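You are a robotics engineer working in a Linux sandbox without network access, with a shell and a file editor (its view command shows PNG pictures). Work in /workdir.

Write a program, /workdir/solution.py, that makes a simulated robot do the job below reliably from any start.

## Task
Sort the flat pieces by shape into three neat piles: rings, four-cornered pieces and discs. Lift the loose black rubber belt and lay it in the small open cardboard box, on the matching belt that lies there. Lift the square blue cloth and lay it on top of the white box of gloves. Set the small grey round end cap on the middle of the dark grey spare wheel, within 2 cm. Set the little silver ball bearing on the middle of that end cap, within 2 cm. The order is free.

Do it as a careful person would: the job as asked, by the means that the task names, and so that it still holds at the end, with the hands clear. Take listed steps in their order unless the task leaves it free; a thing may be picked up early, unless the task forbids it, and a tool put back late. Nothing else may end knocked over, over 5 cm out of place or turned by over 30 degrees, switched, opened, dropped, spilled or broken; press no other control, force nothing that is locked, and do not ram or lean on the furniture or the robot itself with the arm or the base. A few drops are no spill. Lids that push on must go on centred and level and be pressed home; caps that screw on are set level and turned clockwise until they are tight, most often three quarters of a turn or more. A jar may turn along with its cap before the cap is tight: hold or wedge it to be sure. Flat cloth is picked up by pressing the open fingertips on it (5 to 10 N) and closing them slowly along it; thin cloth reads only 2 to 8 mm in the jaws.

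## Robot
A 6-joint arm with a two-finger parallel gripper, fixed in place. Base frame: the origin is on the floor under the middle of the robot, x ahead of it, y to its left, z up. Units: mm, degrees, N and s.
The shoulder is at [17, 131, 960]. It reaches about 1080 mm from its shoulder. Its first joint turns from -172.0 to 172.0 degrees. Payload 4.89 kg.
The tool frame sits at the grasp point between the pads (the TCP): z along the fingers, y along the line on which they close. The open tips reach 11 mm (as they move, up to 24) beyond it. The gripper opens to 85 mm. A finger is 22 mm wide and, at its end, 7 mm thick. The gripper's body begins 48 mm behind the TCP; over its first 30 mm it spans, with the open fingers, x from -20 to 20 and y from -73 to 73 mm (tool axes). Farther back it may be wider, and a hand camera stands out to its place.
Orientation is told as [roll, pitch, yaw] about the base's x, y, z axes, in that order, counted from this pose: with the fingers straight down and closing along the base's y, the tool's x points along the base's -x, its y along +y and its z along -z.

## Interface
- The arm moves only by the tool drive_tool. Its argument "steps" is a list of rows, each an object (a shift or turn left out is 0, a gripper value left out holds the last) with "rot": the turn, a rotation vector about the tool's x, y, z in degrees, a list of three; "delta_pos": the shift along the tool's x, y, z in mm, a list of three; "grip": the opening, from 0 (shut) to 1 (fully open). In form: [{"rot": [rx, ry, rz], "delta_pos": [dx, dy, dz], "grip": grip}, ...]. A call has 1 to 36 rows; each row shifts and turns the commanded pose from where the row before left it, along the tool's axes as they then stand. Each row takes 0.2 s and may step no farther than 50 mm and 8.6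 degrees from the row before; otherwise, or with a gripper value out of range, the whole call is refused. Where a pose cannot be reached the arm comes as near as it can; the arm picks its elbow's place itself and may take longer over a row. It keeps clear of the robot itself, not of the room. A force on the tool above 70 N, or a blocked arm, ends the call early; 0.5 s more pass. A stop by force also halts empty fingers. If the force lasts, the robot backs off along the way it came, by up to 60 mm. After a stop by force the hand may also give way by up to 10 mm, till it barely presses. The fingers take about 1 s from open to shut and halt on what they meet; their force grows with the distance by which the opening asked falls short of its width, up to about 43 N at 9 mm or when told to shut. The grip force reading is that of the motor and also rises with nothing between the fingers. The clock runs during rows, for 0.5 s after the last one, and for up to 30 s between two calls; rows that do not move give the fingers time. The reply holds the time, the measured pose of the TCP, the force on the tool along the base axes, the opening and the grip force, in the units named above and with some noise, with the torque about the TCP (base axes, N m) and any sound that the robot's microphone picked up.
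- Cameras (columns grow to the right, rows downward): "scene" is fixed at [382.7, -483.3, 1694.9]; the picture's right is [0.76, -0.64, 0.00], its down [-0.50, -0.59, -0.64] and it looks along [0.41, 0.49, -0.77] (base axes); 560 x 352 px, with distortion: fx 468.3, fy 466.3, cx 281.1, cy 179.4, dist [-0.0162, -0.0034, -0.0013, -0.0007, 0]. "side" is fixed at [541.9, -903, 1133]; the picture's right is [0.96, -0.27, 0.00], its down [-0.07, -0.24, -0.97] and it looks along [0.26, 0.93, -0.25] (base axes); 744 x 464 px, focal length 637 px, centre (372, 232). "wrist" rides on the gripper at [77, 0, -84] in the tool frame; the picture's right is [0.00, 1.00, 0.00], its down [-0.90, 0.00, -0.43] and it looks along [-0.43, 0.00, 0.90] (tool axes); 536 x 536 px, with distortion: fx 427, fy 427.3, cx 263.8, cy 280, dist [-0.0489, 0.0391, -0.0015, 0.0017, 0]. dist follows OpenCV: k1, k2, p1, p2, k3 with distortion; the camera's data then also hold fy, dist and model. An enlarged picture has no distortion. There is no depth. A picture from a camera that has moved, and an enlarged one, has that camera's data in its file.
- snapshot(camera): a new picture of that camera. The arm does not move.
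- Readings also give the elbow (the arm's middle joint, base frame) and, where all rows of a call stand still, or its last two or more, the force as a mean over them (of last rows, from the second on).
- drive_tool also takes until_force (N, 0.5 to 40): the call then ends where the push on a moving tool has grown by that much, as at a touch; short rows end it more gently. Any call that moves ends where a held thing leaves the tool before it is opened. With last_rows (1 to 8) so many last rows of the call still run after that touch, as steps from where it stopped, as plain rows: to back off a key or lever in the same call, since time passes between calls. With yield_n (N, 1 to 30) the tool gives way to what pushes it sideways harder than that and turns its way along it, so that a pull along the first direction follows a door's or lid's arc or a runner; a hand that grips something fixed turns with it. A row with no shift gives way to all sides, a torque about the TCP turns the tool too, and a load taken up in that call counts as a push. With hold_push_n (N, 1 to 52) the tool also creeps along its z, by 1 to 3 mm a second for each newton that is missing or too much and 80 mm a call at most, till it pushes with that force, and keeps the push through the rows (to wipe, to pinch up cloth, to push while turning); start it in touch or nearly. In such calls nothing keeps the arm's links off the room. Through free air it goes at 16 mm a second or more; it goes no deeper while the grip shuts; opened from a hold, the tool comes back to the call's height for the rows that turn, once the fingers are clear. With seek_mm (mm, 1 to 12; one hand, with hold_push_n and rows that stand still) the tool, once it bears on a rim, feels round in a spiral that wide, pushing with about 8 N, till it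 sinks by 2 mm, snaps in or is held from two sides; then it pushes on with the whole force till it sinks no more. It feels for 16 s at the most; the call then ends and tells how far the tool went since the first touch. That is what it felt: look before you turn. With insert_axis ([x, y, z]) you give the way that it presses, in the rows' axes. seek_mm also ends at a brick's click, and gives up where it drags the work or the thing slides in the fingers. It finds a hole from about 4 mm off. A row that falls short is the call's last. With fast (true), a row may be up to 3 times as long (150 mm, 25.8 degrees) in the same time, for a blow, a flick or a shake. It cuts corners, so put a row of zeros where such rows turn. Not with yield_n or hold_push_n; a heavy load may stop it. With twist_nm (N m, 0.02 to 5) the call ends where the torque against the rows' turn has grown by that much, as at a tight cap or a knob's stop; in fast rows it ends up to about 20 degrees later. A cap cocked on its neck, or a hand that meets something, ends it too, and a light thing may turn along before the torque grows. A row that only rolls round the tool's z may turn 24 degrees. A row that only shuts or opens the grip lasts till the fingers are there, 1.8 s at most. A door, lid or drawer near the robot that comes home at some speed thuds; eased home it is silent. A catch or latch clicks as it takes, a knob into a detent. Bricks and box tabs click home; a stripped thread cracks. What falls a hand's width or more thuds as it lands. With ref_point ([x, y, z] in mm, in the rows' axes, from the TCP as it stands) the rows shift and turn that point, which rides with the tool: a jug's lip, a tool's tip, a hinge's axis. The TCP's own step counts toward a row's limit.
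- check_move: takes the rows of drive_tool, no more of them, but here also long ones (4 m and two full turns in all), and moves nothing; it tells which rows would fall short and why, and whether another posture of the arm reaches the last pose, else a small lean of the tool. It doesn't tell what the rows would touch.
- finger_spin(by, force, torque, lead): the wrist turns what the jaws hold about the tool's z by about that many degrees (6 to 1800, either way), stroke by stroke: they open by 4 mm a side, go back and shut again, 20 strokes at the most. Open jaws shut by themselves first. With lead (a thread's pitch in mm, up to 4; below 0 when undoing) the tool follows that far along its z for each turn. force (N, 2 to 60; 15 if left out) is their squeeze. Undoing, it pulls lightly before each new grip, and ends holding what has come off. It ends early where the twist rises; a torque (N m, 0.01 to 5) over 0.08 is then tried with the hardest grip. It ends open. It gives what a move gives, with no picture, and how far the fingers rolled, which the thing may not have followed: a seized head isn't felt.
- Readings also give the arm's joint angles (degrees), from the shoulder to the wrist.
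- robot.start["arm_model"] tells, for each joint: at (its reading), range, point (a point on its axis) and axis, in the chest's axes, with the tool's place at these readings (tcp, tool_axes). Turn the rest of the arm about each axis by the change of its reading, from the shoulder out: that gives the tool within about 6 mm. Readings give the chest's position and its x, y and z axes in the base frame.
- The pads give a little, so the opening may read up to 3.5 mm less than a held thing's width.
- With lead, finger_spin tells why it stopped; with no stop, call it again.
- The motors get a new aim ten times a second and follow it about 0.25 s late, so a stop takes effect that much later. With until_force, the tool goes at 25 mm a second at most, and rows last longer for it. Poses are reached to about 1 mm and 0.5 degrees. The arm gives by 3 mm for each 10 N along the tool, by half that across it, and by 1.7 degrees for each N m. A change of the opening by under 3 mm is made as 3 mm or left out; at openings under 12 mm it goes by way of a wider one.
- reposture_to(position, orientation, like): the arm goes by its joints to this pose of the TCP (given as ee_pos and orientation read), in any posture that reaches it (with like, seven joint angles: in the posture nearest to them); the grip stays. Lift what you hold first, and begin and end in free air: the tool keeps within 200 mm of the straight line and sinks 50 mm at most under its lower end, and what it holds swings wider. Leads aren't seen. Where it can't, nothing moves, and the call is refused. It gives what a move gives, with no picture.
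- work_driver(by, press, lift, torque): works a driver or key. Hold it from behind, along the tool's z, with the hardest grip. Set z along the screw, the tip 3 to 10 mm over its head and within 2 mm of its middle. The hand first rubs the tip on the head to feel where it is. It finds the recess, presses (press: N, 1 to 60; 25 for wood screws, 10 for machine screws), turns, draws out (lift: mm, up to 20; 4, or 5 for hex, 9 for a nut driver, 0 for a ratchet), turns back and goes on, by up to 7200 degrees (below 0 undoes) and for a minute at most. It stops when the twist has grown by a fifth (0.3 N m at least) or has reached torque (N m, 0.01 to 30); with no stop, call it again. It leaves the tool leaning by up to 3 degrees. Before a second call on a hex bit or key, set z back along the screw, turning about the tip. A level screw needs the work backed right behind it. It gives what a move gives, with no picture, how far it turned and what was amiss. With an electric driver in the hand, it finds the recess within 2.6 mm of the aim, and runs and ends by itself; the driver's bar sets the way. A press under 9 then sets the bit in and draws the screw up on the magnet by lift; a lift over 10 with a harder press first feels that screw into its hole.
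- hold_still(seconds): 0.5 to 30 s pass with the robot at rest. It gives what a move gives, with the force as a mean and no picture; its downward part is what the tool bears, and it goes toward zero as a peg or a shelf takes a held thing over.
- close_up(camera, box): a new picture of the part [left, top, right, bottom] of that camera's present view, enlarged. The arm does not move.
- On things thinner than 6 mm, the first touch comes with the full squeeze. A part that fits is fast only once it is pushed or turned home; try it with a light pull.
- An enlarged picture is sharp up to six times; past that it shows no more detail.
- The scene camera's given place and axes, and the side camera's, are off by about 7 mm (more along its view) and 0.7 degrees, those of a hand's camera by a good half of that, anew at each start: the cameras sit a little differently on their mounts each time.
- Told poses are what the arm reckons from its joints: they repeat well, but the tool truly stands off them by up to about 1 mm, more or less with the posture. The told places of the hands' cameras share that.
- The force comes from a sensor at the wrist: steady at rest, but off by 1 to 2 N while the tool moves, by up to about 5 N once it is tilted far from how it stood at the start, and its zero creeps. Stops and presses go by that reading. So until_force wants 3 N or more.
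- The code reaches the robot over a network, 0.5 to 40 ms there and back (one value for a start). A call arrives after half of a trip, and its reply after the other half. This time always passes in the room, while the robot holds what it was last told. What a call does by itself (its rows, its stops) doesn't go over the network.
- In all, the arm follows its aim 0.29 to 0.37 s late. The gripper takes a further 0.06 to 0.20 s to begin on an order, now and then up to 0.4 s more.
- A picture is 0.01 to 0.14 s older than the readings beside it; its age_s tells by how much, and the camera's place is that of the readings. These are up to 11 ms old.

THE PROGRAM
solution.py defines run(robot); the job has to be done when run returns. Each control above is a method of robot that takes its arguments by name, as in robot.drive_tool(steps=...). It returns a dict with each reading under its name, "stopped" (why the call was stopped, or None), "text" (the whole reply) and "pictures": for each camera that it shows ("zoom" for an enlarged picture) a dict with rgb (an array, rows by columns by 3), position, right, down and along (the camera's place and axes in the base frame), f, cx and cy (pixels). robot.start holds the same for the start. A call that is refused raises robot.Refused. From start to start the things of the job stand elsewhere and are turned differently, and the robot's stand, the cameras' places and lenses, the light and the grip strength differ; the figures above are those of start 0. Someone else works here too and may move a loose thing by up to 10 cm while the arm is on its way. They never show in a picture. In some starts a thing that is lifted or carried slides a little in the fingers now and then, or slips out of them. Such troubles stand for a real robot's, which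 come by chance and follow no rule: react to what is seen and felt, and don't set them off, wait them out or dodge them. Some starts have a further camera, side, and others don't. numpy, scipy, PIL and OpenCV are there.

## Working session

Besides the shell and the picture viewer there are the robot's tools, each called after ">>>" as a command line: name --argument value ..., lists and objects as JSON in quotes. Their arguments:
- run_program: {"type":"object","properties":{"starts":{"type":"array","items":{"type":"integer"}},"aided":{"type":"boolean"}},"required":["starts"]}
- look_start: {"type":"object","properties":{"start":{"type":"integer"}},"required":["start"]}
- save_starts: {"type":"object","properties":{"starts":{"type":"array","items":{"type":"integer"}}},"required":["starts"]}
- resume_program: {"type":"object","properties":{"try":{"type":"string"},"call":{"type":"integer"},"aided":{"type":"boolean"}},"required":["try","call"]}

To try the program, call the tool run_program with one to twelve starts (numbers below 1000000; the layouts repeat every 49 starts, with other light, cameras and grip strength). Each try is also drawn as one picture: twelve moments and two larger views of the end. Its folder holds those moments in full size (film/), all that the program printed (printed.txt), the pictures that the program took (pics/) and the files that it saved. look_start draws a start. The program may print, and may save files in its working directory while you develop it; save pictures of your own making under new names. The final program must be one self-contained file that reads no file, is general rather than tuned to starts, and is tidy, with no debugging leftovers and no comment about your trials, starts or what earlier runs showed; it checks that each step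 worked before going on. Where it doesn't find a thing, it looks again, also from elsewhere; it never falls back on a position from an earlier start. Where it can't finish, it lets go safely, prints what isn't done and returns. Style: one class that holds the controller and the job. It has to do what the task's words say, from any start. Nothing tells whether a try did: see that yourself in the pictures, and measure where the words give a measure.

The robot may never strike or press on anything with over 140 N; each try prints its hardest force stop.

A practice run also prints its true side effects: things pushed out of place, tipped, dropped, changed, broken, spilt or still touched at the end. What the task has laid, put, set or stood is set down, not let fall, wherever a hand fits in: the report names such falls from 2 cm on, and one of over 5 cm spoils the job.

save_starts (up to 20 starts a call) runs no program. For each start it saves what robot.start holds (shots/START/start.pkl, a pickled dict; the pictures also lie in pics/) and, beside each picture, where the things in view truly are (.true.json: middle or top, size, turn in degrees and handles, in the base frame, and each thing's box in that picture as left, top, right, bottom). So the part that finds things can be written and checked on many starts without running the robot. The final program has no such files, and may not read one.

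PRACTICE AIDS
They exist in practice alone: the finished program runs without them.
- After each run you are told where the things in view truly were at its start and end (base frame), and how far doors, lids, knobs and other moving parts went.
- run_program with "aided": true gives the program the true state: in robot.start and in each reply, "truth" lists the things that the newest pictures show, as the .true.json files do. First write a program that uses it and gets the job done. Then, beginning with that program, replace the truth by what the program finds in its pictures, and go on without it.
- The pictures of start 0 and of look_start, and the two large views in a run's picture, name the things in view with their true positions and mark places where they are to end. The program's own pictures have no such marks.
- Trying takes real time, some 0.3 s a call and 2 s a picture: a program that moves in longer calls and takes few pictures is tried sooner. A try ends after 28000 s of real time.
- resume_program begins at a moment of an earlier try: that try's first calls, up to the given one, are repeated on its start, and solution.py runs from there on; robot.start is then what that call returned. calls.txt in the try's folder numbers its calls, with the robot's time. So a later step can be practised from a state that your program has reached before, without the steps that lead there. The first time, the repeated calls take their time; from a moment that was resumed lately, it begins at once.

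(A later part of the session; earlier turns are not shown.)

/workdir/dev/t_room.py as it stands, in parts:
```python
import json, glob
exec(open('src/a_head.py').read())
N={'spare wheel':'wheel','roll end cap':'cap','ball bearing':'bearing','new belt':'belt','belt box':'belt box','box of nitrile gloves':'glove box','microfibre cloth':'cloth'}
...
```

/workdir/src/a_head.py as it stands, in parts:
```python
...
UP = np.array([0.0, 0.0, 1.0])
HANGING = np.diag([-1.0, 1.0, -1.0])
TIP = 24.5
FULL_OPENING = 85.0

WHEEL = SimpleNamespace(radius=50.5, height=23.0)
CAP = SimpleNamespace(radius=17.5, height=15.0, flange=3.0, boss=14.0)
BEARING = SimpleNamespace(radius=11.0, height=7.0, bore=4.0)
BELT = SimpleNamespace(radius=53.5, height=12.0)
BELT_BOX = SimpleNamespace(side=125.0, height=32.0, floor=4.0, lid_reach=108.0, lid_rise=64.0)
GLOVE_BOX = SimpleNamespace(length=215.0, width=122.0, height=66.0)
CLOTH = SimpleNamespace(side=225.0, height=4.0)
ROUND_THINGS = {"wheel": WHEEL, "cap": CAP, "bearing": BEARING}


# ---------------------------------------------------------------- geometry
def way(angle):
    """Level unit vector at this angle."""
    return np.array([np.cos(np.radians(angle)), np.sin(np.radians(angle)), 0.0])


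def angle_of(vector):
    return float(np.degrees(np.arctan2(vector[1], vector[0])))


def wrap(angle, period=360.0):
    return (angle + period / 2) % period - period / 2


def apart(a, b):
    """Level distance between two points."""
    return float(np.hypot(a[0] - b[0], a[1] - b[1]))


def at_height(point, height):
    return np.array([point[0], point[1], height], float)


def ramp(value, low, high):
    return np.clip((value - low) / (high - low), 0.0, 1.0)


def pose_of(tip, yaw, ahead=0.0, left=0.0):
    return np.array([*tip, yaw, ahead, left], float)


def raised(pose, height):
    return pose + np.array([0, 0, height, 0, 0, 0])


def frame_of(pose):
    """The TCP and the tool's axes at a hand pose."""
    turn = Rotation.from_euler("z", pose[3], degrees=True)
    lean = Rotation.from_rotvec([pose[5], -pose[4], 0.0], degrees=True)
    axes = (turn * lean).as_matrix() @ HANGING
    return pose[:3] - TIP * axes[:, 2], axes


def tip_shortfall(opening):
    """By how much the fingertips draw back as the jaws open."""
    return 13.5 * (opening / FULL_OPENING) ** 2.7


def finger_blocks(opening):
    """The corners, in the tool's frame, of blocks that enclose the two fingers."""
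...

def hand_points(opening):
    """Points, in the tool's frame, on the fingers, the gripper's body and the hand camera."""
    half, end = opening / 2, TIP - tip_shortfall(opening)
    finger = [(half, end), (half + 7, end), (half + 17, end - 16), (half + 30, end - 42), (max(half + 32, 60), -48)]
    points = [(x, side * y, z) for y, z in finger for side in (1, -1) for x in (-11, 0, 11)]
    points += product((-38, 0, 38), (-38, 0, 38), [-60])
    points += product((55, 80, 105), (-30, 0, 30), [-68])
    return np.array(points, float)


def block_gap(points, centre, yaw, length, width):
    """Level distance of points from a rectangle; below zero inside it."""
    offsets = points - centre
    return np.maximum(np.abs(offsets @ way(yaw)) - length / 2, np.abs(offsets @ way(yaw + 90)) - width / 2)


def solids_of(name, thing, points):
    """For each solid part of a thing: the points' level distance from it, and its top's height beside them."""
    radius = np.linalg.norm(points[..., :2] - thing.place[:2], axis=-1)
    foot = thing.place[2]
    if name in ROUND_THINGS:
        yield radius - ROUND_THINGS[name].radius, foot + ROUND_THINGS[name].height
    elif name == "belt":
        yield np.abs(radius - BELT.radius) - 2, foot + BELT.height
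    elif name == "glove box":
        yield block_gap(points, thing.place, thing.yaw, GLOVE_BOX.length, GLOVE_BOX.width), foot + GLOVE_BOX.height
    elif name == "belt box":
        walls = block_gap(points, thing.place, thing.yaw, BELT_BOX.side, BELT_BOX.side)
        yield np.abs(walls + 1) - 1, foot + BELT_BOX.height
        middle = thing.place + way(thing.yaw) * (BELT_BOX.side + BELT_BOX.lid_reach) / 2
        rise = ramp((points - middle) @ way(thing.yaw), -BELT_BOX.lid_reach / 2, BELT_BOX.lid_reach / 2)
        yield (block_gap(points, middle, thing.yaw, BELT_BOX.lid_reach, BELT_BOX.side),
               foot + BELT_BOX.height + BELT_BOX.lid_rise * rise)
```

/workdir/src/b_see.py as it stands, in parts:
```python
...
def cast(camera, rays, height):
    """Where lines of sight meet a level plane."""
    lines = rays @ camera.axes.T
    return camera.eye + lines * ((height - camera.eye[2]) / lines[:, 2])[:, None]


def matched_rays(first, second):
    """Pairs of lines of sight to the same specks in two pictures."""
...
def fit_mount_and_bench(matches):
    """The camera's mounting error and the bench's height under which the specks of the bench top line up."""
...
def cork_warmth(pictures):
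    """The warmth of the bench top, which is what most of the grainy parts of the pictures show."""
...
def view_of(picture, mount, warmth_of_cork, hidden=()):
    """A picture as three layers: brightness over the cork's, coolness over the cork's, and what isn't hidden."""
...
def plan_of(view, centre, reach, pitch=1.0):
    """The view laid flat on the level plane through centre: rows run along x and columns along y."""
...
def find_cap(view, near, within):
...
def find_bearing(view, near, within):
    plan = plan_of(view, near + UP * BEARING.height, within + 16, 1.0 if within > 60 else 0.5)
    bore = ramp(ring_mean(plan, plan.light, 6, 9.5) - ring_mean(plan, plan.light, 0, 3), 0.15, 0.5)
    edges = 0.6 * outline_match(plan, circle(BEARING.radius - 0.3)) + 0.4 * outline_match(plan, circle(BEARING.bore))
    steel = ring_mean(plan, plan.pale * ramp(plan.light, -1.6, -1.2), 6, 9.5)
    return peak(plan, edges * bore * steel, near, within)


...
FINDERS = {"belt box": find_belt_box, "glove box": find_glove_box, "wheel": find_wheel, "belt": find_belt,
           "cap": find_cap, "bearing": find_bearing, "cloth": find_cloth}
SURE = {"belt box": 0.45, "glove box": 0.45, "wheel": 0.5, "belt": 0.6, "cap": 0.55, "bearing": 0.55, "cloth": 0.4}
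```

```bash
cd /workdir; python - <<'EOF'
s=open('src/a_head.py').read()
i=s.index('def hand_points'); 
s=s[:i]+'''def hand_points(opening):
    """Points, in the tool's frame, on the edges of the fingers, the gripper's body and the hand camera."""
    half, end = opening / 2, TIP - tip_shortfall(opening)
    profile = np.array([(11, half, end), (11, half + 7, end), (11, half + 9, end - 14), (14, half + 17, end - 18),
                        (18, half + 28, end - 44), (20, max(half + 30, 58), -48), (20, 0, -48)])
    edge = np.vstack([np.linspace(a, b, int(np.linalg.norm(b - a) / 5) + 2) for a, b in zip(profile, profile[1:])])
    fingers = [edge * [x, y, 1] for x in (1, -1) for y in (1, -1)]
    palm = list(product((-38, 0, 38), (-38, 0, 38), [-78]))
    camera = list(product((55, 80, 105), (-30, 0, 30), (-68, -100)))
    return np.vstack([*fingers, palm, camera])


def block_gap(points, centre, yaw, length, width):
    """Level distance of points from a rectangle; below zero inside it."""
    offsets = points - centre
    return np.maximum(np.abs(offsets @ way(yaw)) - length / 2, np.abs(offsets @ way(yaw + 90)) - width / 2)


def lid_of(box, points):
    """The points' level distance from the belt box's open lid, and the lid's height beside them."""
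    middle = box.place + way(box.yaw) * (BELT_BOX.side + BELT_BOX.lid_reach) / 2
    rise = ramp((points - middle) @ way(box.yaw), -BELT_BOX.lid_reach / 2, BELT_BOX.lid_reach / 2)
    return (block_gap(points, middle, box.yaw, BELT_BOX.lid_reach, BELT_BOX.side),
            box.place[2] + BELT_BOX.height + BELT_BOX.lid_rise * rise)


def solids_of(name, thing, points):
    """For each solid part of a thing: the points' level distance from it, and the heights of its foot and top."""
    radius = np.linalg.norm(points[..., :2] - thing.place[:2], axis=-1)
    foot = thing.place[2]
    if name in ROUND_THINGS:
        yield radius - ROUND_THINGS[name].radius, foot, foot + ROUND_THINGS[name].height
    elif name == "belt":
        yield np.abs(radius - BELT.radius) - 2, foot, foot + BELT.height
    elif name == "glove box":
        yield block_gap(points, thing.place, thing.yaw, GLOVE_BOX.length, GLOVE_BOX.width), foot, foot + GLOVE_BOX.height
    elif name == "belt box":
        walls = block_gap(points, thing.place, thing.yaw, BELT_BOX.side, BELT_BOX.side)
        yield np.abs(walls + 1) - 1, foot, foot + BELT_BOX.height
        gap, height = lid_of(thing, points)
        yield gap, height - 2, height


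'''
open('src/a_head.py','w').write(s)
EOF
cat > src/c_job.py <<'EOF'
# ---------------------------------------------------------------- the controller and the job

class BenchJob:
    """Finds the things with the hand camera and does the four steps, checking each.

    A step that goes wrong raises RuntimeError; the hand is then made safe and the step is begun anew.
    """

    def __init__(self, robot):
        self.robot = robot
        self.things = {}
        self.held = None
        self.opening = FULL_OPENING
        self.blocked = []
        self.mount = self.bench = self.cork = None
        self.note(robot.start)
        self.measure_arm(robot.start)

    # ------------------------------------------------------------ the arm

    def measure_arm(self, start):
        model = start["arm_model"]
        base, shoulder, _, elbow, wrist, bend, flange = np.array(model["point"])
        side, roll = np.array(model["axis"][1]), np.array(model["axis"][6])
        centre = flange + roll * ((bend - flange) @ roll)
        self.hub = np.array(start["chest position"]) + base @ np.array(start["chest axes"])
        self.side_offset = (centre - base) @ side
        self.wrist_length = np.linalg.norm(centre - bend)
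        self.tool_length = np.linalg.norm(centre - model["tcp"])
        self.span = 0.984 * sum(np.linalg.norm(np.cross(link, side)) for link in (elbow - shoulder, wrist - elbow))

    def note(self, reply):
        """Take in a reply's readings."""
        self.width = reply["grip_width"]
        self.tcp = np.array(reply["ee_pos"], float)
        self.axes = Rotation.from_euler("xyz", reply["orientation"], degrees=True).as_matrix() @ HANGING
        fingers = self.axes[:, 2]
        swing = Rotation.align_vectors([fingers], [-UP])[0]
        rough = reply["joint angles"][0] - reply["joint angles"][-1]
        yaw = rough + wrap(angle_of(-swing.inv().apply(self.axes[:, 0])) - rough)
        lean = swing.as_rotvec(degrees=True)
        self.pose = pose_of(self.tcp + TIP * fingers, yaw, -lean @ way(yaw + 90), lean @ way(yaw))

    def heading(self, point):
        return angle_of(point[:2] - self.hub[:2])

    def hand_at(self, tip, yaw, ahead=0.0, left=0.0):
        """A hand pose whose yaw is counted the short way round from the arm's heading."""
        return pose_of(tip, self.heading(tip) + wrap(yaw - self.heading(tip)), ahead, left)

    def reaches(self, pose):
        tcp, axes = frame_of(pose)
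        centre = tcp - self.tool_length * axes[:, 2] - self.hub
        side = way(angle_of(centre) + 90 - np.degrees(np.arcsin(min(1, self.side_offset / np.hypot(*centre[:2])))))
        out = np.cross(axes[:, 2], side)
        wrist = centre - self.side_offset * side - self.wrist_length * out / np.linalg.norm(out)
        return np.linalg.norm(wrist) <= self.span

    def in_reach(self, pose):
        """The pose with as much outward lean added as the arm needs to get there."""
        outward = way(self.heading(pose) - 8 - pose[3])[:2]
        for lean in range(56):
            leaning = np.concatenate([pose[:4], pose[4:] + lean * outward])
            if self.reaches(leaning):
                return leaning
        raise RuntimeError("it is out of reach")

    def drive(self, rows, **options):
        """Send rows to the arm; tell whether a touch that was asked for ended them."""
        for first in range(0, len(rows), 36):
            reply = self.robot.drive_tool(steps=rows[first:first + 36], **options)
            self.note(reply)
            if self.held and self.width < self.held.least:
                name, self.held = self.held.name, None
                self.things[name].place = at_height(self.pose, self.bench)
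                raise RuntimeError(f"the {name} slipped out of the fingers")
            if reply["stopped"] and "until_force" in options:
                return True
            if reply["stopped"]:
                raise RuntimeError(f"the arm {reply['stopped']}")
        return False

    def move(self, *poses, step=45.0, **options):
        """Go straight from pose to pose, by at most step a row."""
        rows, last, tcp, axes = [], self.pose, self.tcp, self.axes
        for pose in map(self.in_reach, poses):
            turn = abs(pose[3] - last[3]) + np.linalg.norm(pose[4:] - last[4:])
            count = int(np.ceil(max((np.linalg.norm(pose[:3] - last[:3]) + 0.2 * turn) / step, turn / 8, 1)))
            for share in np.arange(1, count + 1) / count:
                next_tcp, next_axes = frame_of(last + (pose - last) * share)
                rows.append({"rot": Rotation.from_matrix(axes.T @ next_axes).as_rotvec(degrees=True).tolist(),
                             "delta_pos": (axes.T @ (next_tcp - tcp)).tolist(), "grip": self.opening / FULL_OPENING})
                tcp, axes = next_tcp, next_axes
            last = pose
        return self.drive(rows, **options)

    def set_jaws(self, opening):
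        self.opening = opening
        self.drive([{"grip": opening / FULL_OPENING}])

    def feel_down(self, pose, beyond):
        """Go gently down to a pose and so far beyond it; give the height over it of the first touch, or None."""
        for height, step in ((8.0, 5.0), (-beyond, 1.5)):
            if self.pose[2] > pose[2] + height and self.move(raised(pose, height), step=step, until_force=3.5):
                return self.pose[2] - pose[2]
        return None

    # ------------------------------------------------------------ keeping clear of things

    def solids(self, points, without=()):
        for name, thing in self.things.items():
            if name not in without and not (self.held and name == self.held.name):
                yield from solids_of(name, thing, points)

    def hand(self, pose, opening):
        tcp, axes = frame_of(pose)
        return tcp + hand_points(opening) @ axes.T

    def room(self, pose, opening, without=(), under=False):
        """The hand's least distance from the known things, if it comes from above or (under) from the side."""
        points = self.hand(pose, opening)
        least = 100.0
        for gap, foot, top in self.solids(points, without):
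            level = np.maximum(points[:, 2] - top, foot - points[:, 2] if under else -np.inf)
            least = min(least, np.maximum(gap, level).min())
        return least

    def safe_height(self, poses):
        """The fingertips' height at which the hand and its load clear everything near these poses."""
        height = self.bench
        for pose in poses:
            points = self.hand(pose, max(self.opening, self.width))
            if self.held:
                tcp, axes = frame_of(pose)
                points = np.vstack([points, tcp + self.held.points @ axes.T])
            height = max(height, (self.bench + pose[2] - points[:, 2]).max())
            for gap, _, top in self.solids(points):
                height = np.max((top + pose[2] - points[:, 2])[gap < 30], initial=height)
        return height + 15

    def travel(self, goal):
        """Go up, over and down to a pose, as low as the things on the way allow."""
        goal, step = self.in_reach(goal), 25.0 if self.held else 45.0
        if apart(goal, self.pose) < 8 and np.abs(goal - self.pose)[3:].max() < 8:
            self.move(goal, step=step)
            return
        height = self.safe_height(np.linspace(self.pose, goal, 25))
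        if not self.held and apart(goal, self.pose) > 60:
            height = max(height, self.bench + BELT_BOX.height + BELT_BOX.lid_rise + 20)
        self.move(*(raised(end, height - end[2]) for end in (self.pose, goal) if end[2] < height), goal, step=step)

    def effort(self, pose, room):
        """How awkward a pose is for a grasp or a release, with so much room around the hand."""
        twist = abs(pose[3] - self.heading(pose))
        return (0.2 * twist + 2 * max(twist - 110, 0) + 0.1 * abs(pose[3] - self.pose[3]) + 1.5 * abs(pose[4])
                + 2 * max(16 - room, 0) + 20 * max(5 - room, 0)
                + 1000 * (twist > 150 or not self.reaches(raised(pose, 45)))
                + 100 * sum(apart(pose, old) < 15 and abs(wrap(pose[3] - old[3], 180)) < 25 for old in self.blocked))

    def easiest(self, poses, opening, without):
        """The least awkward of these poses, and its effort."""
        efforts = [self.effort(pose, self.room(pose, opening, without)) for pose in poses]
        return poses[int(np.argmin(efforts))], min(efforts)

    # ------------------------------------------------------------ looking

    def picture(self):
        """A picture of the hand camera, and the corners of the fingers that hide a part of it."""
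        return (self.robot.snapshot(camera="wrist")["pictures"]["wrist"],
                [self.tcp + block @ self.axes.T for block in finger_blocks(self.width)])

    def look(self):
        picture, fingers = self.picture()
        return view_of(picture, self.mount, self.cork, fingers)

    def view_pose(self, point, height, turn=0.0, lean=0.0):
        """A pose with the fingertips so high over a point and the point a little above the picture's middle."""
        for extra in range(0, 60, 2):
            pose = pose_of(point + UP * height, self.heading(point) + turn, lean + extra)
            tcp, axes = frame_of(pose)
            eye, ray = tcp + axes @ CAMERA_PLACE, axes @ CAMERA_AIM
            pose[:2] += (point - eye - ray * (point[2] - eye[2]) / ray[2])[:2]
            if self.reaches(pose):
                break
        return pose

    def sweep(self, radius=550.0, height=170.0, turn=0.0, lean=0.0):
        """Pictures from an arc over the bench, so far out from the shoulder and so high above it."""
        headings = sorted(np.linspace(-22, 50, 5), reverse=self.heading(self.pose) > 14)
        shots = []
        for heading in headings:
            goal = pose_of(self.hub + way(heading) * radius + UP * height, heading + turn, lean)
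            self.move(raised(self.pose, 0 if shots else max(goal[2] - 100 - self.pose[2], 0)), goal)
            shots.append(self.picture())
        return shots

    def get_bearings(self):
        """Find the bench's height and the camera's true place from the cork's specks, then the things."""
        shots = self.sweep()
        pairs = [matched_rays(a, b) for (a, _), (b, _) in zip(shots, shots[1:])]
        if not any(pairs):
            raise RuntimeError("the bench can't be found")
        _, self.bench, _ = fit_mount_and_bench(list(filter(None, pairs)))
        spot = at_height(self.hub + way(14) * 690, self.bench)
        for turn, lean in ((-80, 10), (0, -20), (80, 10)):
            self.move(self.view_pose(spot, 180, turn, lean))
            shots.append(self.picture())
        close = [picture for picture, _ in shots[-3:]]
        pairs += [matched_rays(close[k - 1], close[k]) for k in range(3)]
        self.mount, self.bench, specks = fit_mount_and_bench(list(filter(None, pairs)))
        if specks < 100:
            raise RuntimeError("the bench can't be made out")
        self.cork = cork_warmth(close)
        self.pick_out(FINDERS, shots)

    def pick_out(self, names, shots):
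        """Note the best sighting of each of these things in some pictures; give the names of those found."""
        views = [view_of(picture, self.mount, self.cork, fingers) for picture, fingers in shots]
        found = []
        for name in names:
            best = max((self.sight(name, view, cast(view, UP[None], self.bench)[0], 450) for view in views),
                       key=lambda thing: thing.score)
            if best.score >= SURE[name]:
                self.things[name] = best
                found.append(name)
        return found

    def sight(self, name, view, near, within):
        """A view's best guess at a thing on the bench, or, for the small ones, on the wheel."""
        wheel = self.things.get("wheel")
        if name in ("cap", "bearing") and wheel and apart(wheel.place, near) < within + WHEEL.radius:
            on_wheel = FINDERS[name](view, wheel.place + UP * WHEEL.height, WHEEL.radius)
            if on_wheel.score >= SURE[name]:
                return on_wheel
        return FINDERS[name](view, at_height(near, self.bench), within)

    def spot(self, name, view, within=130):
        """Note where a view shows a thing near its last place; tell whether it does."""
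        thing = self.sight(name, view, self.things[name].place, within)
        if thing.score >= SURE[name]:
            self.things[name] = thing
        return thing.score >= SURE[name]

    def search(self, name):
        """Look for a thing from several sides around its last place, and then all over the bench."""
        if not self.held:
            self.opening = FULL_OPENING
        if name in self.things:
            for height, turn, lean in ((230, 0, 0), (170, 70, 10), (170, -70, 10)):
                self.travel(self.view_pose(self.things[name].place, height, turn, lean))
                if self.spot(name, self.look(), 220):
                    return
        for arc in ({}, {"radius": 620, "height": 130, "turn": 70, "lean": 12},
                    {"radius": 620, "height": 130, "turn": -70, "lean": 12}, {"radius": 760, "height": 130, "lean": -10}):
            if self.pick_out([name], self.sweep(**arc)):
                return
        raise RuntimeError(f"the {name} can't be found")

    def home_in(self, name, pose_for):
        """Go to the pose that pose_for gives for a thing and look, until the thing is seen to be where it was."""
        if name not in self.things:
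            self.search(name)
        for _ in range(6):
            before = self.things[name]
            self.travel(pose_for(before))
            if not self.spot(name, self.look()):
                self.search(name)
            if apart(self.things[name].place, before.place) < 6:
                return self.things[name]
        raise RuntimeError(f"the {name} isn't seen at the same place twice")

    def inspect(self, name, height):
        """Make sure of a thing's place by a look from so high above it."""
        if not self.held:
            self.opening = FULL_OPENING
        return self.home_in(name, lambda thing: self.view_pose(thing.place, height))

    # ------------------------------------------------------------ gripping and letting go

    def touch_down(self, grasp):
        """Feel for the surface under the open fingers; give the grasp at the height where shut ones just clear it."""
        self.travel(raised(grasp, min(self.pose[2] - grasp[2], 35)))
        height = self.feel_down(grasp, 8 + tip_shortfall(self.opening))
        if height is None or height > 5:
            self.blocked.append(grasp)
            raise RuntimeError("the fingers didn't come down on the surface")
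        return raised(grasp, height + tip_shortfall(self.opening) + 0.3)

    def shut_on(self, name, least, most, points):
        """Shut the jaws and check by their width that they hold the thing, of which points tell the extent."""
        if self.opening:
            self.set_jaws(0.0)
        if not least < self.width < most:
            raise RuntimeError(f"the fingers missed the {name}")
        self.held = SimpleNamespace(name=name, least=least, origin=self.pose.copy(),
                                    points=(np.array(points) - self.tcp) @ self.axes)

    def release(self, opening):
        self.held = None
        self.set_jaws(opening)
        self.move(raised(self.pose, 45), step=15)

    def let_go(self):
        """Put back what the fingers hold, and get the hand clear."""
        if self.held:
            origin = self.held.origin
            self.travel(raised(origin, 60))
            self.feel_down(origin, 5)
        self.release(min(max(self.opening, self.width + 12), FULL_OPENING))

    # ------------------------------------------------------------ the cap and the bearing

    def small_grasps(self, name, thing, lean):
        """The poses with this lean that take the cap by the flats of its boss, or the bearing by its rim."""
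        yaws = thing.yaw + np.arange(0, 360, 90) if name == "cap" else np.arange(0, 360, 15)
        return [self.hand_at(thing.place + UP * PAD_HALF * np.sin(np.radians(abs(lean))), yaw, lean) for yaw in yaws]

    def draw_out(self, name):
        """Reach in under the lid with leaning fingers and slide a small thing out into the open."""
        thing = self.inspect(name, 130)
        options = []
        for yaw, lean in product(range(0, 360, 15), (-42, -32, 32, 42)):
            inward = way(yaw) * np.sign(lean)
            tilt = np.radians(abs(lean))
            grasp = self.hand_at(thing.place + PAD_HALF * (inward * np.cos(tilt) + UP * np.sin(tilt)) - inward * 2, yaw, lean)
            entry = np.concatenate([grasp[:3] - inward * 65, grasp[3:]])
            room = min(self.room(entry, SMALL_OPENING, [name]),
                       *(self.room(pose, SMALL_OPENING, [name], under=True) for pose in np.linspace(entry, grasp, 5)))
            options.append((self.effort(entry, room) + 1000 * (not self.reaches(grasp)), entry, grasp))
        _, entry, grasp = min(options, key=lambda option: option[0])
        self.opening = SMALL_OPENING
        self.travel(raised(entry, 35))
        lift = self.touch_down(entry)[2] - entry[2] + (CAP.flange + 1 if name == "cap" else 0)
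        self.move(raised(entry, lift + 1))
        if self.move(raised(grasp, lift), step=5, until_force=4):
            self.blocked.append(entry)
        else:
            self.set_jaws(0.0)
        self.move(raised(entry, lift), step=6)
        thing.place = thing.place + entry[:3] - grasp[:3]
        self.release(SMALL_OPENING)

    def pick_small(self, name, target):
        """Pick up the cap or the bearing, with a lean at which it can also be set down at target."""
        def effort_with(lean):
            return (self.easiest(self.small_grasps(name, self.things[name], lean), SMALL_OPENING, [name])[1]
                    + self.easiest(self.small_releases(target, lean), SMALL_OPENING, STACK)[1])

        def grasp_of(thing):
            return self.easiest(self.small_grasps(name, thing, min(LEANS, key=effort_with)), SMALL_OPENING, [name])[0]

        if name not in self.things:
            self.search(name)
        if self.room(grasp_of(self.things[name]), SMALL_OPENING, [name]) < 3 and "belt box" in self.things:
            if lid_of(self.things["belt box"], self.things[name].place)[0] < 30:
                self.draw_out(name)
        self.opening = SMALL_OPENING
        thing = self.home_in(name, lambda seen: raised(grasp_of(seen), 40))
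        grasp = self.touch_down(grasp_of(thing))
        self.move(raised(grasp, CAP.flange + 1 if name == "cap" else 0))
        radius = ROUND_THINGS[name].radius
        self.shut_on(name, 9, 2 * radius + 3, [thing.place + way(angle) * radius for angle in range(0, 360, 90)])
        self.move(raised(self.pose, 20), step=10)

    def small_releases(self, target, lean):
        return [self.hand_at(target + UP * PAD_HALF * np.sin(np.radians(abs(lean))), self.heading(target) + turn, lean)
                for turn in range(-150, 151, 30)]

    def release_over(self, target):
        """The pose at which the foot of the held thing stands on target."""
        pose = self.easiest(self.small_releases(target, self.held.origin[4]), SMALL_OPENING, STACK)[0]
        tcp, axes = frame_of(self.in_reach(pose))
        pose[:3] += target - (tcp + axes @ self.held.points.mean(axis=0))
        return pose

    def check_seat(self, view):
        """Note how far the held bearing has slid between the pads."""
        foot = self.tcp + self.axes @ self.held.points.mean(axis=0)
        seen = find_bearing(view, foot, 12)
        if seen.score >= SURE["bearing"]:
            self.held.points = self.held.points + (seen.place - foot) @ self.axes

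    def stack(self, name, support):
        """Set a small thing on the middle of its support."""
        def top_of(thing):
            return thing.place + UP * ROUND_THINGS[support].height

        if support not in self.things:
            self.search(support)
        self.pick_small(name, top_of(self.things[support]))
        for _ in range(3):
            self.home_in("wheel", lambda wheel: raised(self.release_over(
                wheel.place + UP * (WHEEL.height + (CAP.height if support == "cap" else 0))), 25))
            if support == "cap":
                view = self.look()
                self.check_seat(view)
                self.things["cap"] = self.cap_on_wheel(view, 0.35)
            goal = self.release_over(top_of(self.things[support]))
            self.move(raised(goal, 14), step=10)
            height = self.feel_down(goal, 4)
            if height is not None and height < 11:
                self.things[name].place = top_of(self.things[support])
                self.release(self.width + 14)
                return
            self.move(raised(goal, 25), step=10)
        raise RuntimeError(f"the {name} doesn't come to rest on the {support}")

    def cap_on_wheel(self, view, least_score):
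        cap = find_cap(view, self.things["wheel"].place + UP * WHEEL.height, 14)
        if cap.score < least_score:
            raise RuntimeError("the cap isn't on the middle of the wheel")
        return cap

    def set_cap(self):
        self.stack("cap", "wheel")

    def set_bearing(self):
        self.stack("bearing", "cap")

    def check_cap(self):
        """Give the view that shows the cap on the middle of the wheel."""
        self.inspect("wheel", 110)
        view = self.look()
        self.things["cap"] = self.cap_on_wheel(view, 0.4)
        return view

    def check_bearing(self):
        view = self.check_cap()
        bearing = find_bearing(view, self.things["cap"].place + UP * CAP.height, 7)
        if bearing.score < SURE["bearing"]:
            raise RuntimeError("the bearing isn't on the middle of the cap")
        self.things["bearing"] = bearing

    # ------------------------------------------------------------ the belt

    def belt_pinches(self, centre, angles, hand, lean):
        """Poses that pinch the wall of a belt about centre at these angles, with the ring on the hand's given side."""
        lift = UP * PAD_HALF * np.sin(np.radians(abs(lean)))
        return [self.hand_at(centre + way(angle) * BELT.radius + lift, angle + 90 * hand, lean) for angle in angles]

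    def belt_grasp(self, belt, hand, lean):
        return self.easiest(self.belt_pinches(belt.place, range(0, 360, 15), hand, lean), BELT_OPENING, ["belt"])

    def belt_release(self, box, hand, lean):
        """The best pinch in a corner of the box, where the fingers have room beside the belt."""
        seat = box.place + UP * (BELT_BOX.floor + BELT.height)
        return self.easiest(self.belt_pinches(seat, box.yaw + np.arange(45, 360, 90), hand, lean), 11, ["belt"])

    def way_out(self, belt):
        """The shortest level shift that takes the belt out from under the lid."""
        ring = belt.place + np.array([way(angle) for angle in range(0, 360, 15)]) * BELT.radius
        shifts = (way(angle) * distance for distance in range(0, 130, 10) for angle in range(0, 360, 30))
        return next((shift for shift in shifts if lid_of(self.things["belt box"], ring + shift)[0].min() > 4), np.zeros(3))

    def box_belt(self):
        box = self.inspect("belt box", 160)
        if "belt" not in self.things:
            self.search("belt")

        def style_for(belt):
            return min(product((1, -1), LEANS),
                       key=lambda style: self.belt_grasp(belt, *style)[1] + self.belt_release(box, *style)[1])

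        self.opening = BELT_OPENING
        belt = self.home_in("belt", lambda seen: raised(self.belt_grasp(seen, *style_for(seen))[0], 75))
        style = style_for(belt)
        self.move(raised(self.touch_down(self.belt_grasp(belt, *style)[0]), 0.7))
        inward = (belt.place - at_height(self.pose, belt.place[2])) / BELT.radius
        self.shut_on("belt", 0.6, 8, [belt.place + way(angle) * BELT.radius - UP * 30 * (1 + way(angle) @ inward)
                                      for angle in range(0, 360, 30)])
        self.move(np.concatenate([self.pose[:3] + self.way_out(belt) + UP * 15, self.pose[3:]]), step=10)

        def on_the_way_in(box, ahead, height):
            pose = self.belt_release(box, *style)[0]
            pose[:3] += (box.place - at_height(pose, box.place[2])) / BELT.radius * ahead + UP * height
            return pose

        box = self.home_in("belt box", lambda seen: on_the_way_in(seen, 35, 110))
        path = [on_the_way_in(box, ahead, height) for ahead, height in ((35, 56), (20, 36), (5, 16), (0, 1))]
        self.travel(path[0])
        if self.move(*path[1:3], step=8, until_force=8) or (self.feel_down(path[3], 2) or 0) > 9:
            raise RuntimeError("the belt doesn't go down into the box")
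        self.things["belt"].place = box.place + UP * (BELT_BOX.floor + BELT.height)
        self.release(11)

    def check_belt(self):
        self.inspect("belt box", 140)

    # ------------------------------------------------------------ the cloth

    def cloth_grasp(self, cloth):
        """The best pinch a little inside one of the cloth's corners, closing along its diagonal."""
        offsets = cloth.points - cloth.points.mean(axis=0)
        poses = []
        for angle in cloth.yaw + np.arange(45, 360, 90):
            corner = offsets[np.argsort(offsets @ way(angle))[-12:]].mean(axis=0)
            tip = cloth.points.mean(axis=0) + corner - way(angle_of(corner)) * 38
            poses.append(self.hand_at(tip, angle_of(corner) - 90))
        return self.easiest(poses, CLOTH_OPENING, [])[0]

    def drape_poses(self, box):
        """The way along which the hanging cloth is drawn over a corner of the glove box and laid on its top."""
        top = box.place + UP * GLOVE_BOX.height

        def along(angle):
            return [self.hand_at(top + way(angle) * ahead + UP * height, angle - 90)
                    for ahead, height in ((-150, 230), (-130, 165), (-50, 142), (35, 78), (105, 10))]

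        def effort(angle):
            beyond = max(apart(along(angle)[-1], self.hub) - 980, 0)
            return abs(wrap(angle - 35)) + beyond

        return along(min(box.yaw + np.arange(45, 360, 90), key=effort))

    def lay_cloth(self):
        if "glove box" not in self.things:
            self.search("glove box")
        cloth = self.inspect("cloth", 280)
        grasp = self.cloth_grasp(cloth)
        self.opening = CLOTH_OPENING
        self.travel(raised(grasp, 30))
        if not self.move(raised(grasp, -14), step=4, until_force=5):
            raise RuntimeError("the fingers didn't come down on the cloth")
        self.drive([{"grip": max(share, 0) * CLOTH_OPENING / FULL_OPENING} for share in 1 - np.arange(10) / 7], hold_push_n=7)
        self.opening = 0.0
        self.shut_on("cloth", 0.8, 25, [self.pose[:3]])
        hanging = pose_of(cloth.place + UP * 330, grasp[3])
        self.move(np.concatenate([(grasp[:3] + hanging[:3]) / 2 * [1, 1, 1] * 0 + grasp[:3] + (hanging[:3] - grasp[:3]) * [0.25, 0.25, 0.4], grasp[3:]]), hanging, step=30)

        def lookout(box):
            heading = self.heading(box.place)
            return self.hand_at(box.place - way(heading) * 240 + UP * 370, heading - 90, 0, 12)

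        path = self.drape_poses(self.home_in("glove box", lookout))
        self.move(*path[:2], step=25)
        self.move(*path[2:4], step=15)
        self.move(path[4], step=10, until_force=6)
        self.held = None
        self.set_jaws(34)
        self.move(np.concatenate([self.pose[:3] - self.axes[:, 2] * 90, self.pose[3:]]), step=25)
        self.things["cloth"].place = self.things["glove box"].place

    def check_cloth(self):
        box = self.things["glove box"]
        top = box.place + UP * (GLOVE_BOX.height + CLOTH.height)
        self.opening = FULL_OPENING
        self.travel(self.view_pose(top, 230))
        plan = plan_of(self.look(), top, 200, 2.0)
        on_top = block_gap(plan.points, top, box.yaw, GLOVE_BOX.length, GLOVE_BOX.width) < 0
        if plan.blue[on_top].mean() < 0.6:
            raise RuntimeError("the cloth doesn't lie on the glove box")

    # ------------------------------------------------------------ the job

    def fails(self, action):
        """Run an action; give what went wrong, or None."""
        try:
            action()
        except (RuntimeError, self.robot.Refused) as trouble:
            return str(trouble)
        return None

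    def see_to(self, do, check):
        """Do a step until its check holds; give what is still wrong after the last try, or None."""
        for _ in range(5):
            trouble = self.fails(do)
            if trouble:
                self.fails(self.let_go)
            else:
                trouble = self.fails(check)
            if not trouble:
                break
        return trouble

    def run(self):
        steps = {"belt into its box": (self.box_belt, self.check_belt),
                 "cap on the wheel": (self.set_cap, self.check_cap),
                 "bearing on the cap": (self.set_bearing, self.check_bearing),
                 "cloth on the glove box": (self.lay_cloth, self.check_cloth)}
        trouble = self.fails(self.get_bearings)
        if trouble:
            print(f"Nothing is done: {trouble}.")
            return
        undone = dict.fromkeys(steps, "not begun")
        for _ in range(3):
            for name in undone:
                self.see_to(*steps[name])
            undone = {name: trouble for name, (_, check) in steps.items() if (trouble := self.fails(check))}
            if not undone:
                break
        for name, trouble in undone.items():
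            print(f"Not done: {name} ({trouble}).")
        if not undone:
            print("All four steps are done and checked.")


def run(robot):
    BenchJob(robot).run()
EOF
python - <<'EOF'
s=open('/workdir/src/a_head.py').read()
s=s.replace('''FULL_OPENING = 85.0
''','''PAD_HALF = 11.0
CAMERA_PLACE = np.array([77.0, 0.0, -84.0])
CAMERA_AIM = np.array([-0.38, 0.0, 0.925])
FULL_OPENING, SMALL_OPENING, BELT_OPENING, CLOTH_OPENING = 85.0, 46.0, 26.0, 28.0
LEANS = (0, 4, -4, 8, -8, 12, -12, 16, -16, 20, -20, 25, -25)
''')
s=s.replace('''"bearing": BEARING}
''','''"bearing": BEARING}
STACK = tuple(ROUND_THINGS)
''')
open('/workdir/src/a_head.py','w').write(s)
s=open('/workdir/src/c_job.py').read()
s=s.replace("np.concatenate([(grasp[:3] + hanging[:3]) / 2 * [1, 1, 1] * 0 + grasp[:3] + (hanging[:3] - grasp[:3]) * [0.25, 0.25, 0.4], grasp[3:]])","grasp + (hanging - grasp) * [0.2, 0.2, 0.4, 0, 0, 0]")
open('/workdir/src/c_job.py','w').write(s)
EOF
cat > dev/tail.py <<'EOF'


# ---- development logging only
import pickle as _pickle, time as _time
_LOG, _LINES = [], []
def _say(*a):
    _LINES.append(' '.join(str(x) for x in a))
def _wrap(name, fn):
    old = getattr(BenchJob, name)
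    setattr(BenchJob, name, lambda self, *a, **k: fn(old, self, *a, **k))
def _note(old, self, reply):
    self._t = reply.get('time_s'); self._reply = reply
    return old(self, reply)
def _drive(old, self, rows, **o):
    try: return old(self, rows, **o)
    finally:
        r = self._reply
        _say(f'  {self._t:6.1f} drive {len(rows)} {o or ""} ->', self.pose.round(1).tolist(), 'w', self.width, 'F', r['wrist_force'], (r.get('stopped') or '')[:150], r.get('sound') or r.get('sounds') or '')
def _picture(old, self):
    r = self.robot.snapshot(camera='wrist')
    p = r['pictures']['wrist']; f = [self.tcp + b @ self.axes.T for b in finger_blocks(self.width)]
    _LOG.append(dict(pic={k: v for k, v in p.items() if k != 'rgb'}, fingers=f, t=self._t, truth=r.get('truth'), held=self.held and self.held.name, pose=self.pose.copy()))
    _say(f'  {self._t:6.1f} picture #{len(_LOG)-1}')
    return p, f
def _sight(old, self, name, view, near, within):
    t = old(self, name, view, near, within)
    if within < 400: _say(f'         sight {name} {t.place.round(1).tolist()} yaw {t.yaw:.0f} score {t.score:.2f}')
    return t
def _pick_out(old, self, names, shots):
    f = old(self, names, shots)
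    _say('pick_out', {n: (self.things[n].place.round().tolist(), round(float(self.things[n].yaw)), round(self.things[n].score, 2)) for n in f}, 'missing', [n for n in names if n not in f])
    if len(f) < len(names): print('missing', [n for n in names if n not in f])
    return f
def _fails(old, self, action):
    _say('>>', action.__name__)
    t = old(self, action)
    if t: print(f'{self._t:.0f}s {action.__name__}: {t[:110]}'); _say('!!', action.__name__, t)
    return t
def _search(old, self, name):
    print(f'{self._t:.0f}s search {name}'); _say('search', name)
    return old(self, name)
for _n, _f in dict(note=_note, drive=_drive, picture=_picture, sight=_sight, pick_out=_pick_out, fails=_fails, search=_search).items(): _wrap(_n, _f)
def run(robot):
    job = BenchJob(robot)
    try: job.run()
    finally:
        print(f'{job._t:.0f}s {len(_LOG)} pictures')
        open('trace.txt', 'w').write('\n'.join(_LINES) + '\n')
        _pickle.dump(dict(log=_LOG, mount=job.mount, bench=job.bench, cork=job.cork), open('log.pkl', 'wb'))
EOF
cat > mk.sh <<'EOF'
#!/bin/sh
cd /workdir; cat src/a_head.py src/b_see.py src/c_job.py > solution.py; [ "$1" = final ] || cat dev/tail.py >> solution.py; python -c "import ast;ast.parse(open('solution.py').read())"; wc -l solution.py
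EOF
chmod +x mk.sh; ./mk.sh; python - <<'EOF'
import pickle, sys
sys.path.insert(0,'/workdir')
import solution as S, numpy as np
class R: start=pickle.load(open('/workdir/shots/3/start.pkl','rb'))
j=S.BenchJob(R()); print(j.pose, j.hub, j.side_offset, j.wrist_length, j.tool_length, j.span)
EOF
```

```text
1048 solution.py
[526.6 191.9 984.6   0.    0.    0. ] [ 6.000e+01 -1.200e-02  9.601e+02] 134.0066579473252 100.05048018441452 242.09617536935554 803.8526640718794
```

>>> run_program --starts '[1]' --aided true

```text
start 1: the program ran to its end; ended at 187 s after 115 calls; force stops 0; side effects: none; picture: runs/015_start1/film.png
truly, at the start (base frame, mm): roll end cap middle [729.0, 54.0, 788.0], turned 3.0 degrees; spare wheel middle [969.0, 140.0, 791.0], turned 128.0 degrees; ball bearing middle [759.0, -63.0, 783.0], turned 84.0 degrees; new belt middle [925.0, 400.0, 786.0]; belt box middle [783.0, 357.0, 796.0], turned -158.0 degrees; microfibre cloth middle [732.0, -202.0, 783.0], its own corners [[612.0, -90.0, 783.0], [618.0, -314.0, 784.0], [845.0, -309.0, 783.0], [838.0, -85.0, 784.0]], 100% lying open; box of nitrile gloves middle [966.0, -200.0, 813.0], turned -4.0 degrees; boxed belt middle [783.0, 357.0, 790.0]; belt box lid middle [827.0, 247.0, 845.0], turned to 150.0 degrees (shut 0.0, open 150.0)
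truly, at the end (base frame, mm): roll end cap middle [965.0, 140.0, 811.0], turned 9.0 degrees; spare wheel middle [969.0, 140.0, 791.0], turned 128.0 degrees; ball bearing middle [963.0, 140.0, 822.0], turned -14.0 degrees; new belt middle [783.0, 359.0, 804.0]; belt box middle [783.0, 357.0, 796.0], turned -158.0 degrees; microfibre cloth middle [968.0, -206.0, 842.0], its own corners [[855.0, -111.0, 833.0], [875.0, -282.0, 783.0], [962.0, -265.0, 846.0], [1035.0, -147.0, 851.0]], 67% lying open; box of nitrile gloves middle [966.0, -200.0, 813.0], turned -4.0 degrees; drill clutch ring middle [1052.0, -356.0, 978.0], turned to 60.0 degrees (shut 0.0, open 120.0); yellow direction slider middle [1009.0, -376.0, 951.0], slid to 0.0 (shut -5.0, open 5.0); brown cordless drill middle [986.0, -387.0, 916.0], turned 25.0 degrees; drill chuck middle [1081.0, -343.0, 978.0], turned to 0.0 degrees (shut 0.0, open 360.0); brown-band battery middle [1005.0, -378.0, 811.0], turned 25.0 degrees; sole plate screw middle [1112.0, -6.0, 828.0], turned -90.0 degrees; sole plate screw middle [1170.0, 3.0, 852.0], turned -90.0 degrees; black pen torch middle [1186.0, -200.0, 791.0], turned -90.0 degrees
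truly, parts that move: belt box lid turns from 0 (shut) to 150 (open) degrees: 150 at the start, 150 to 150 on the way, 150 at the end; worn bristle barrel turns from 0 (shut) to 360 (open) degrees: -0 at the start, -0 to -0 on the way, -0 at the end; new bristle barrel turns from 0 (shut) to 360 (open) degrees: 0 at the start, 0 to 0 on the way, 0 at the end; white height cam turns from 0 (shut) to 180 (open) degrees: 0 at the start, 0 to 0 on the way, 0 at the end; east vacuum wheel turns from 0 (shut) to 360 (open) degrees: 0 at the start, 0 to 0 on the way, 0 at the end; yellow direction slider slides from -5 (shut) to 5 (open) mm: 0 at the start, 0 to 0 on the way, 0 at the end; drill clutch ring turns from 0 (shut) to 120 (open) degrees: 60 at the start, 60 to 60 on the way, 60 at the end; drill chuck turns from 0 (shut) to 360 (open) degrees: 0 at the start, 0 to 0 on the way, 0 at the end
106s set_bearing: the bearing slipped out of the fingers
109s search bearing
All four steps are done and checked.
187s 34 pictures
```

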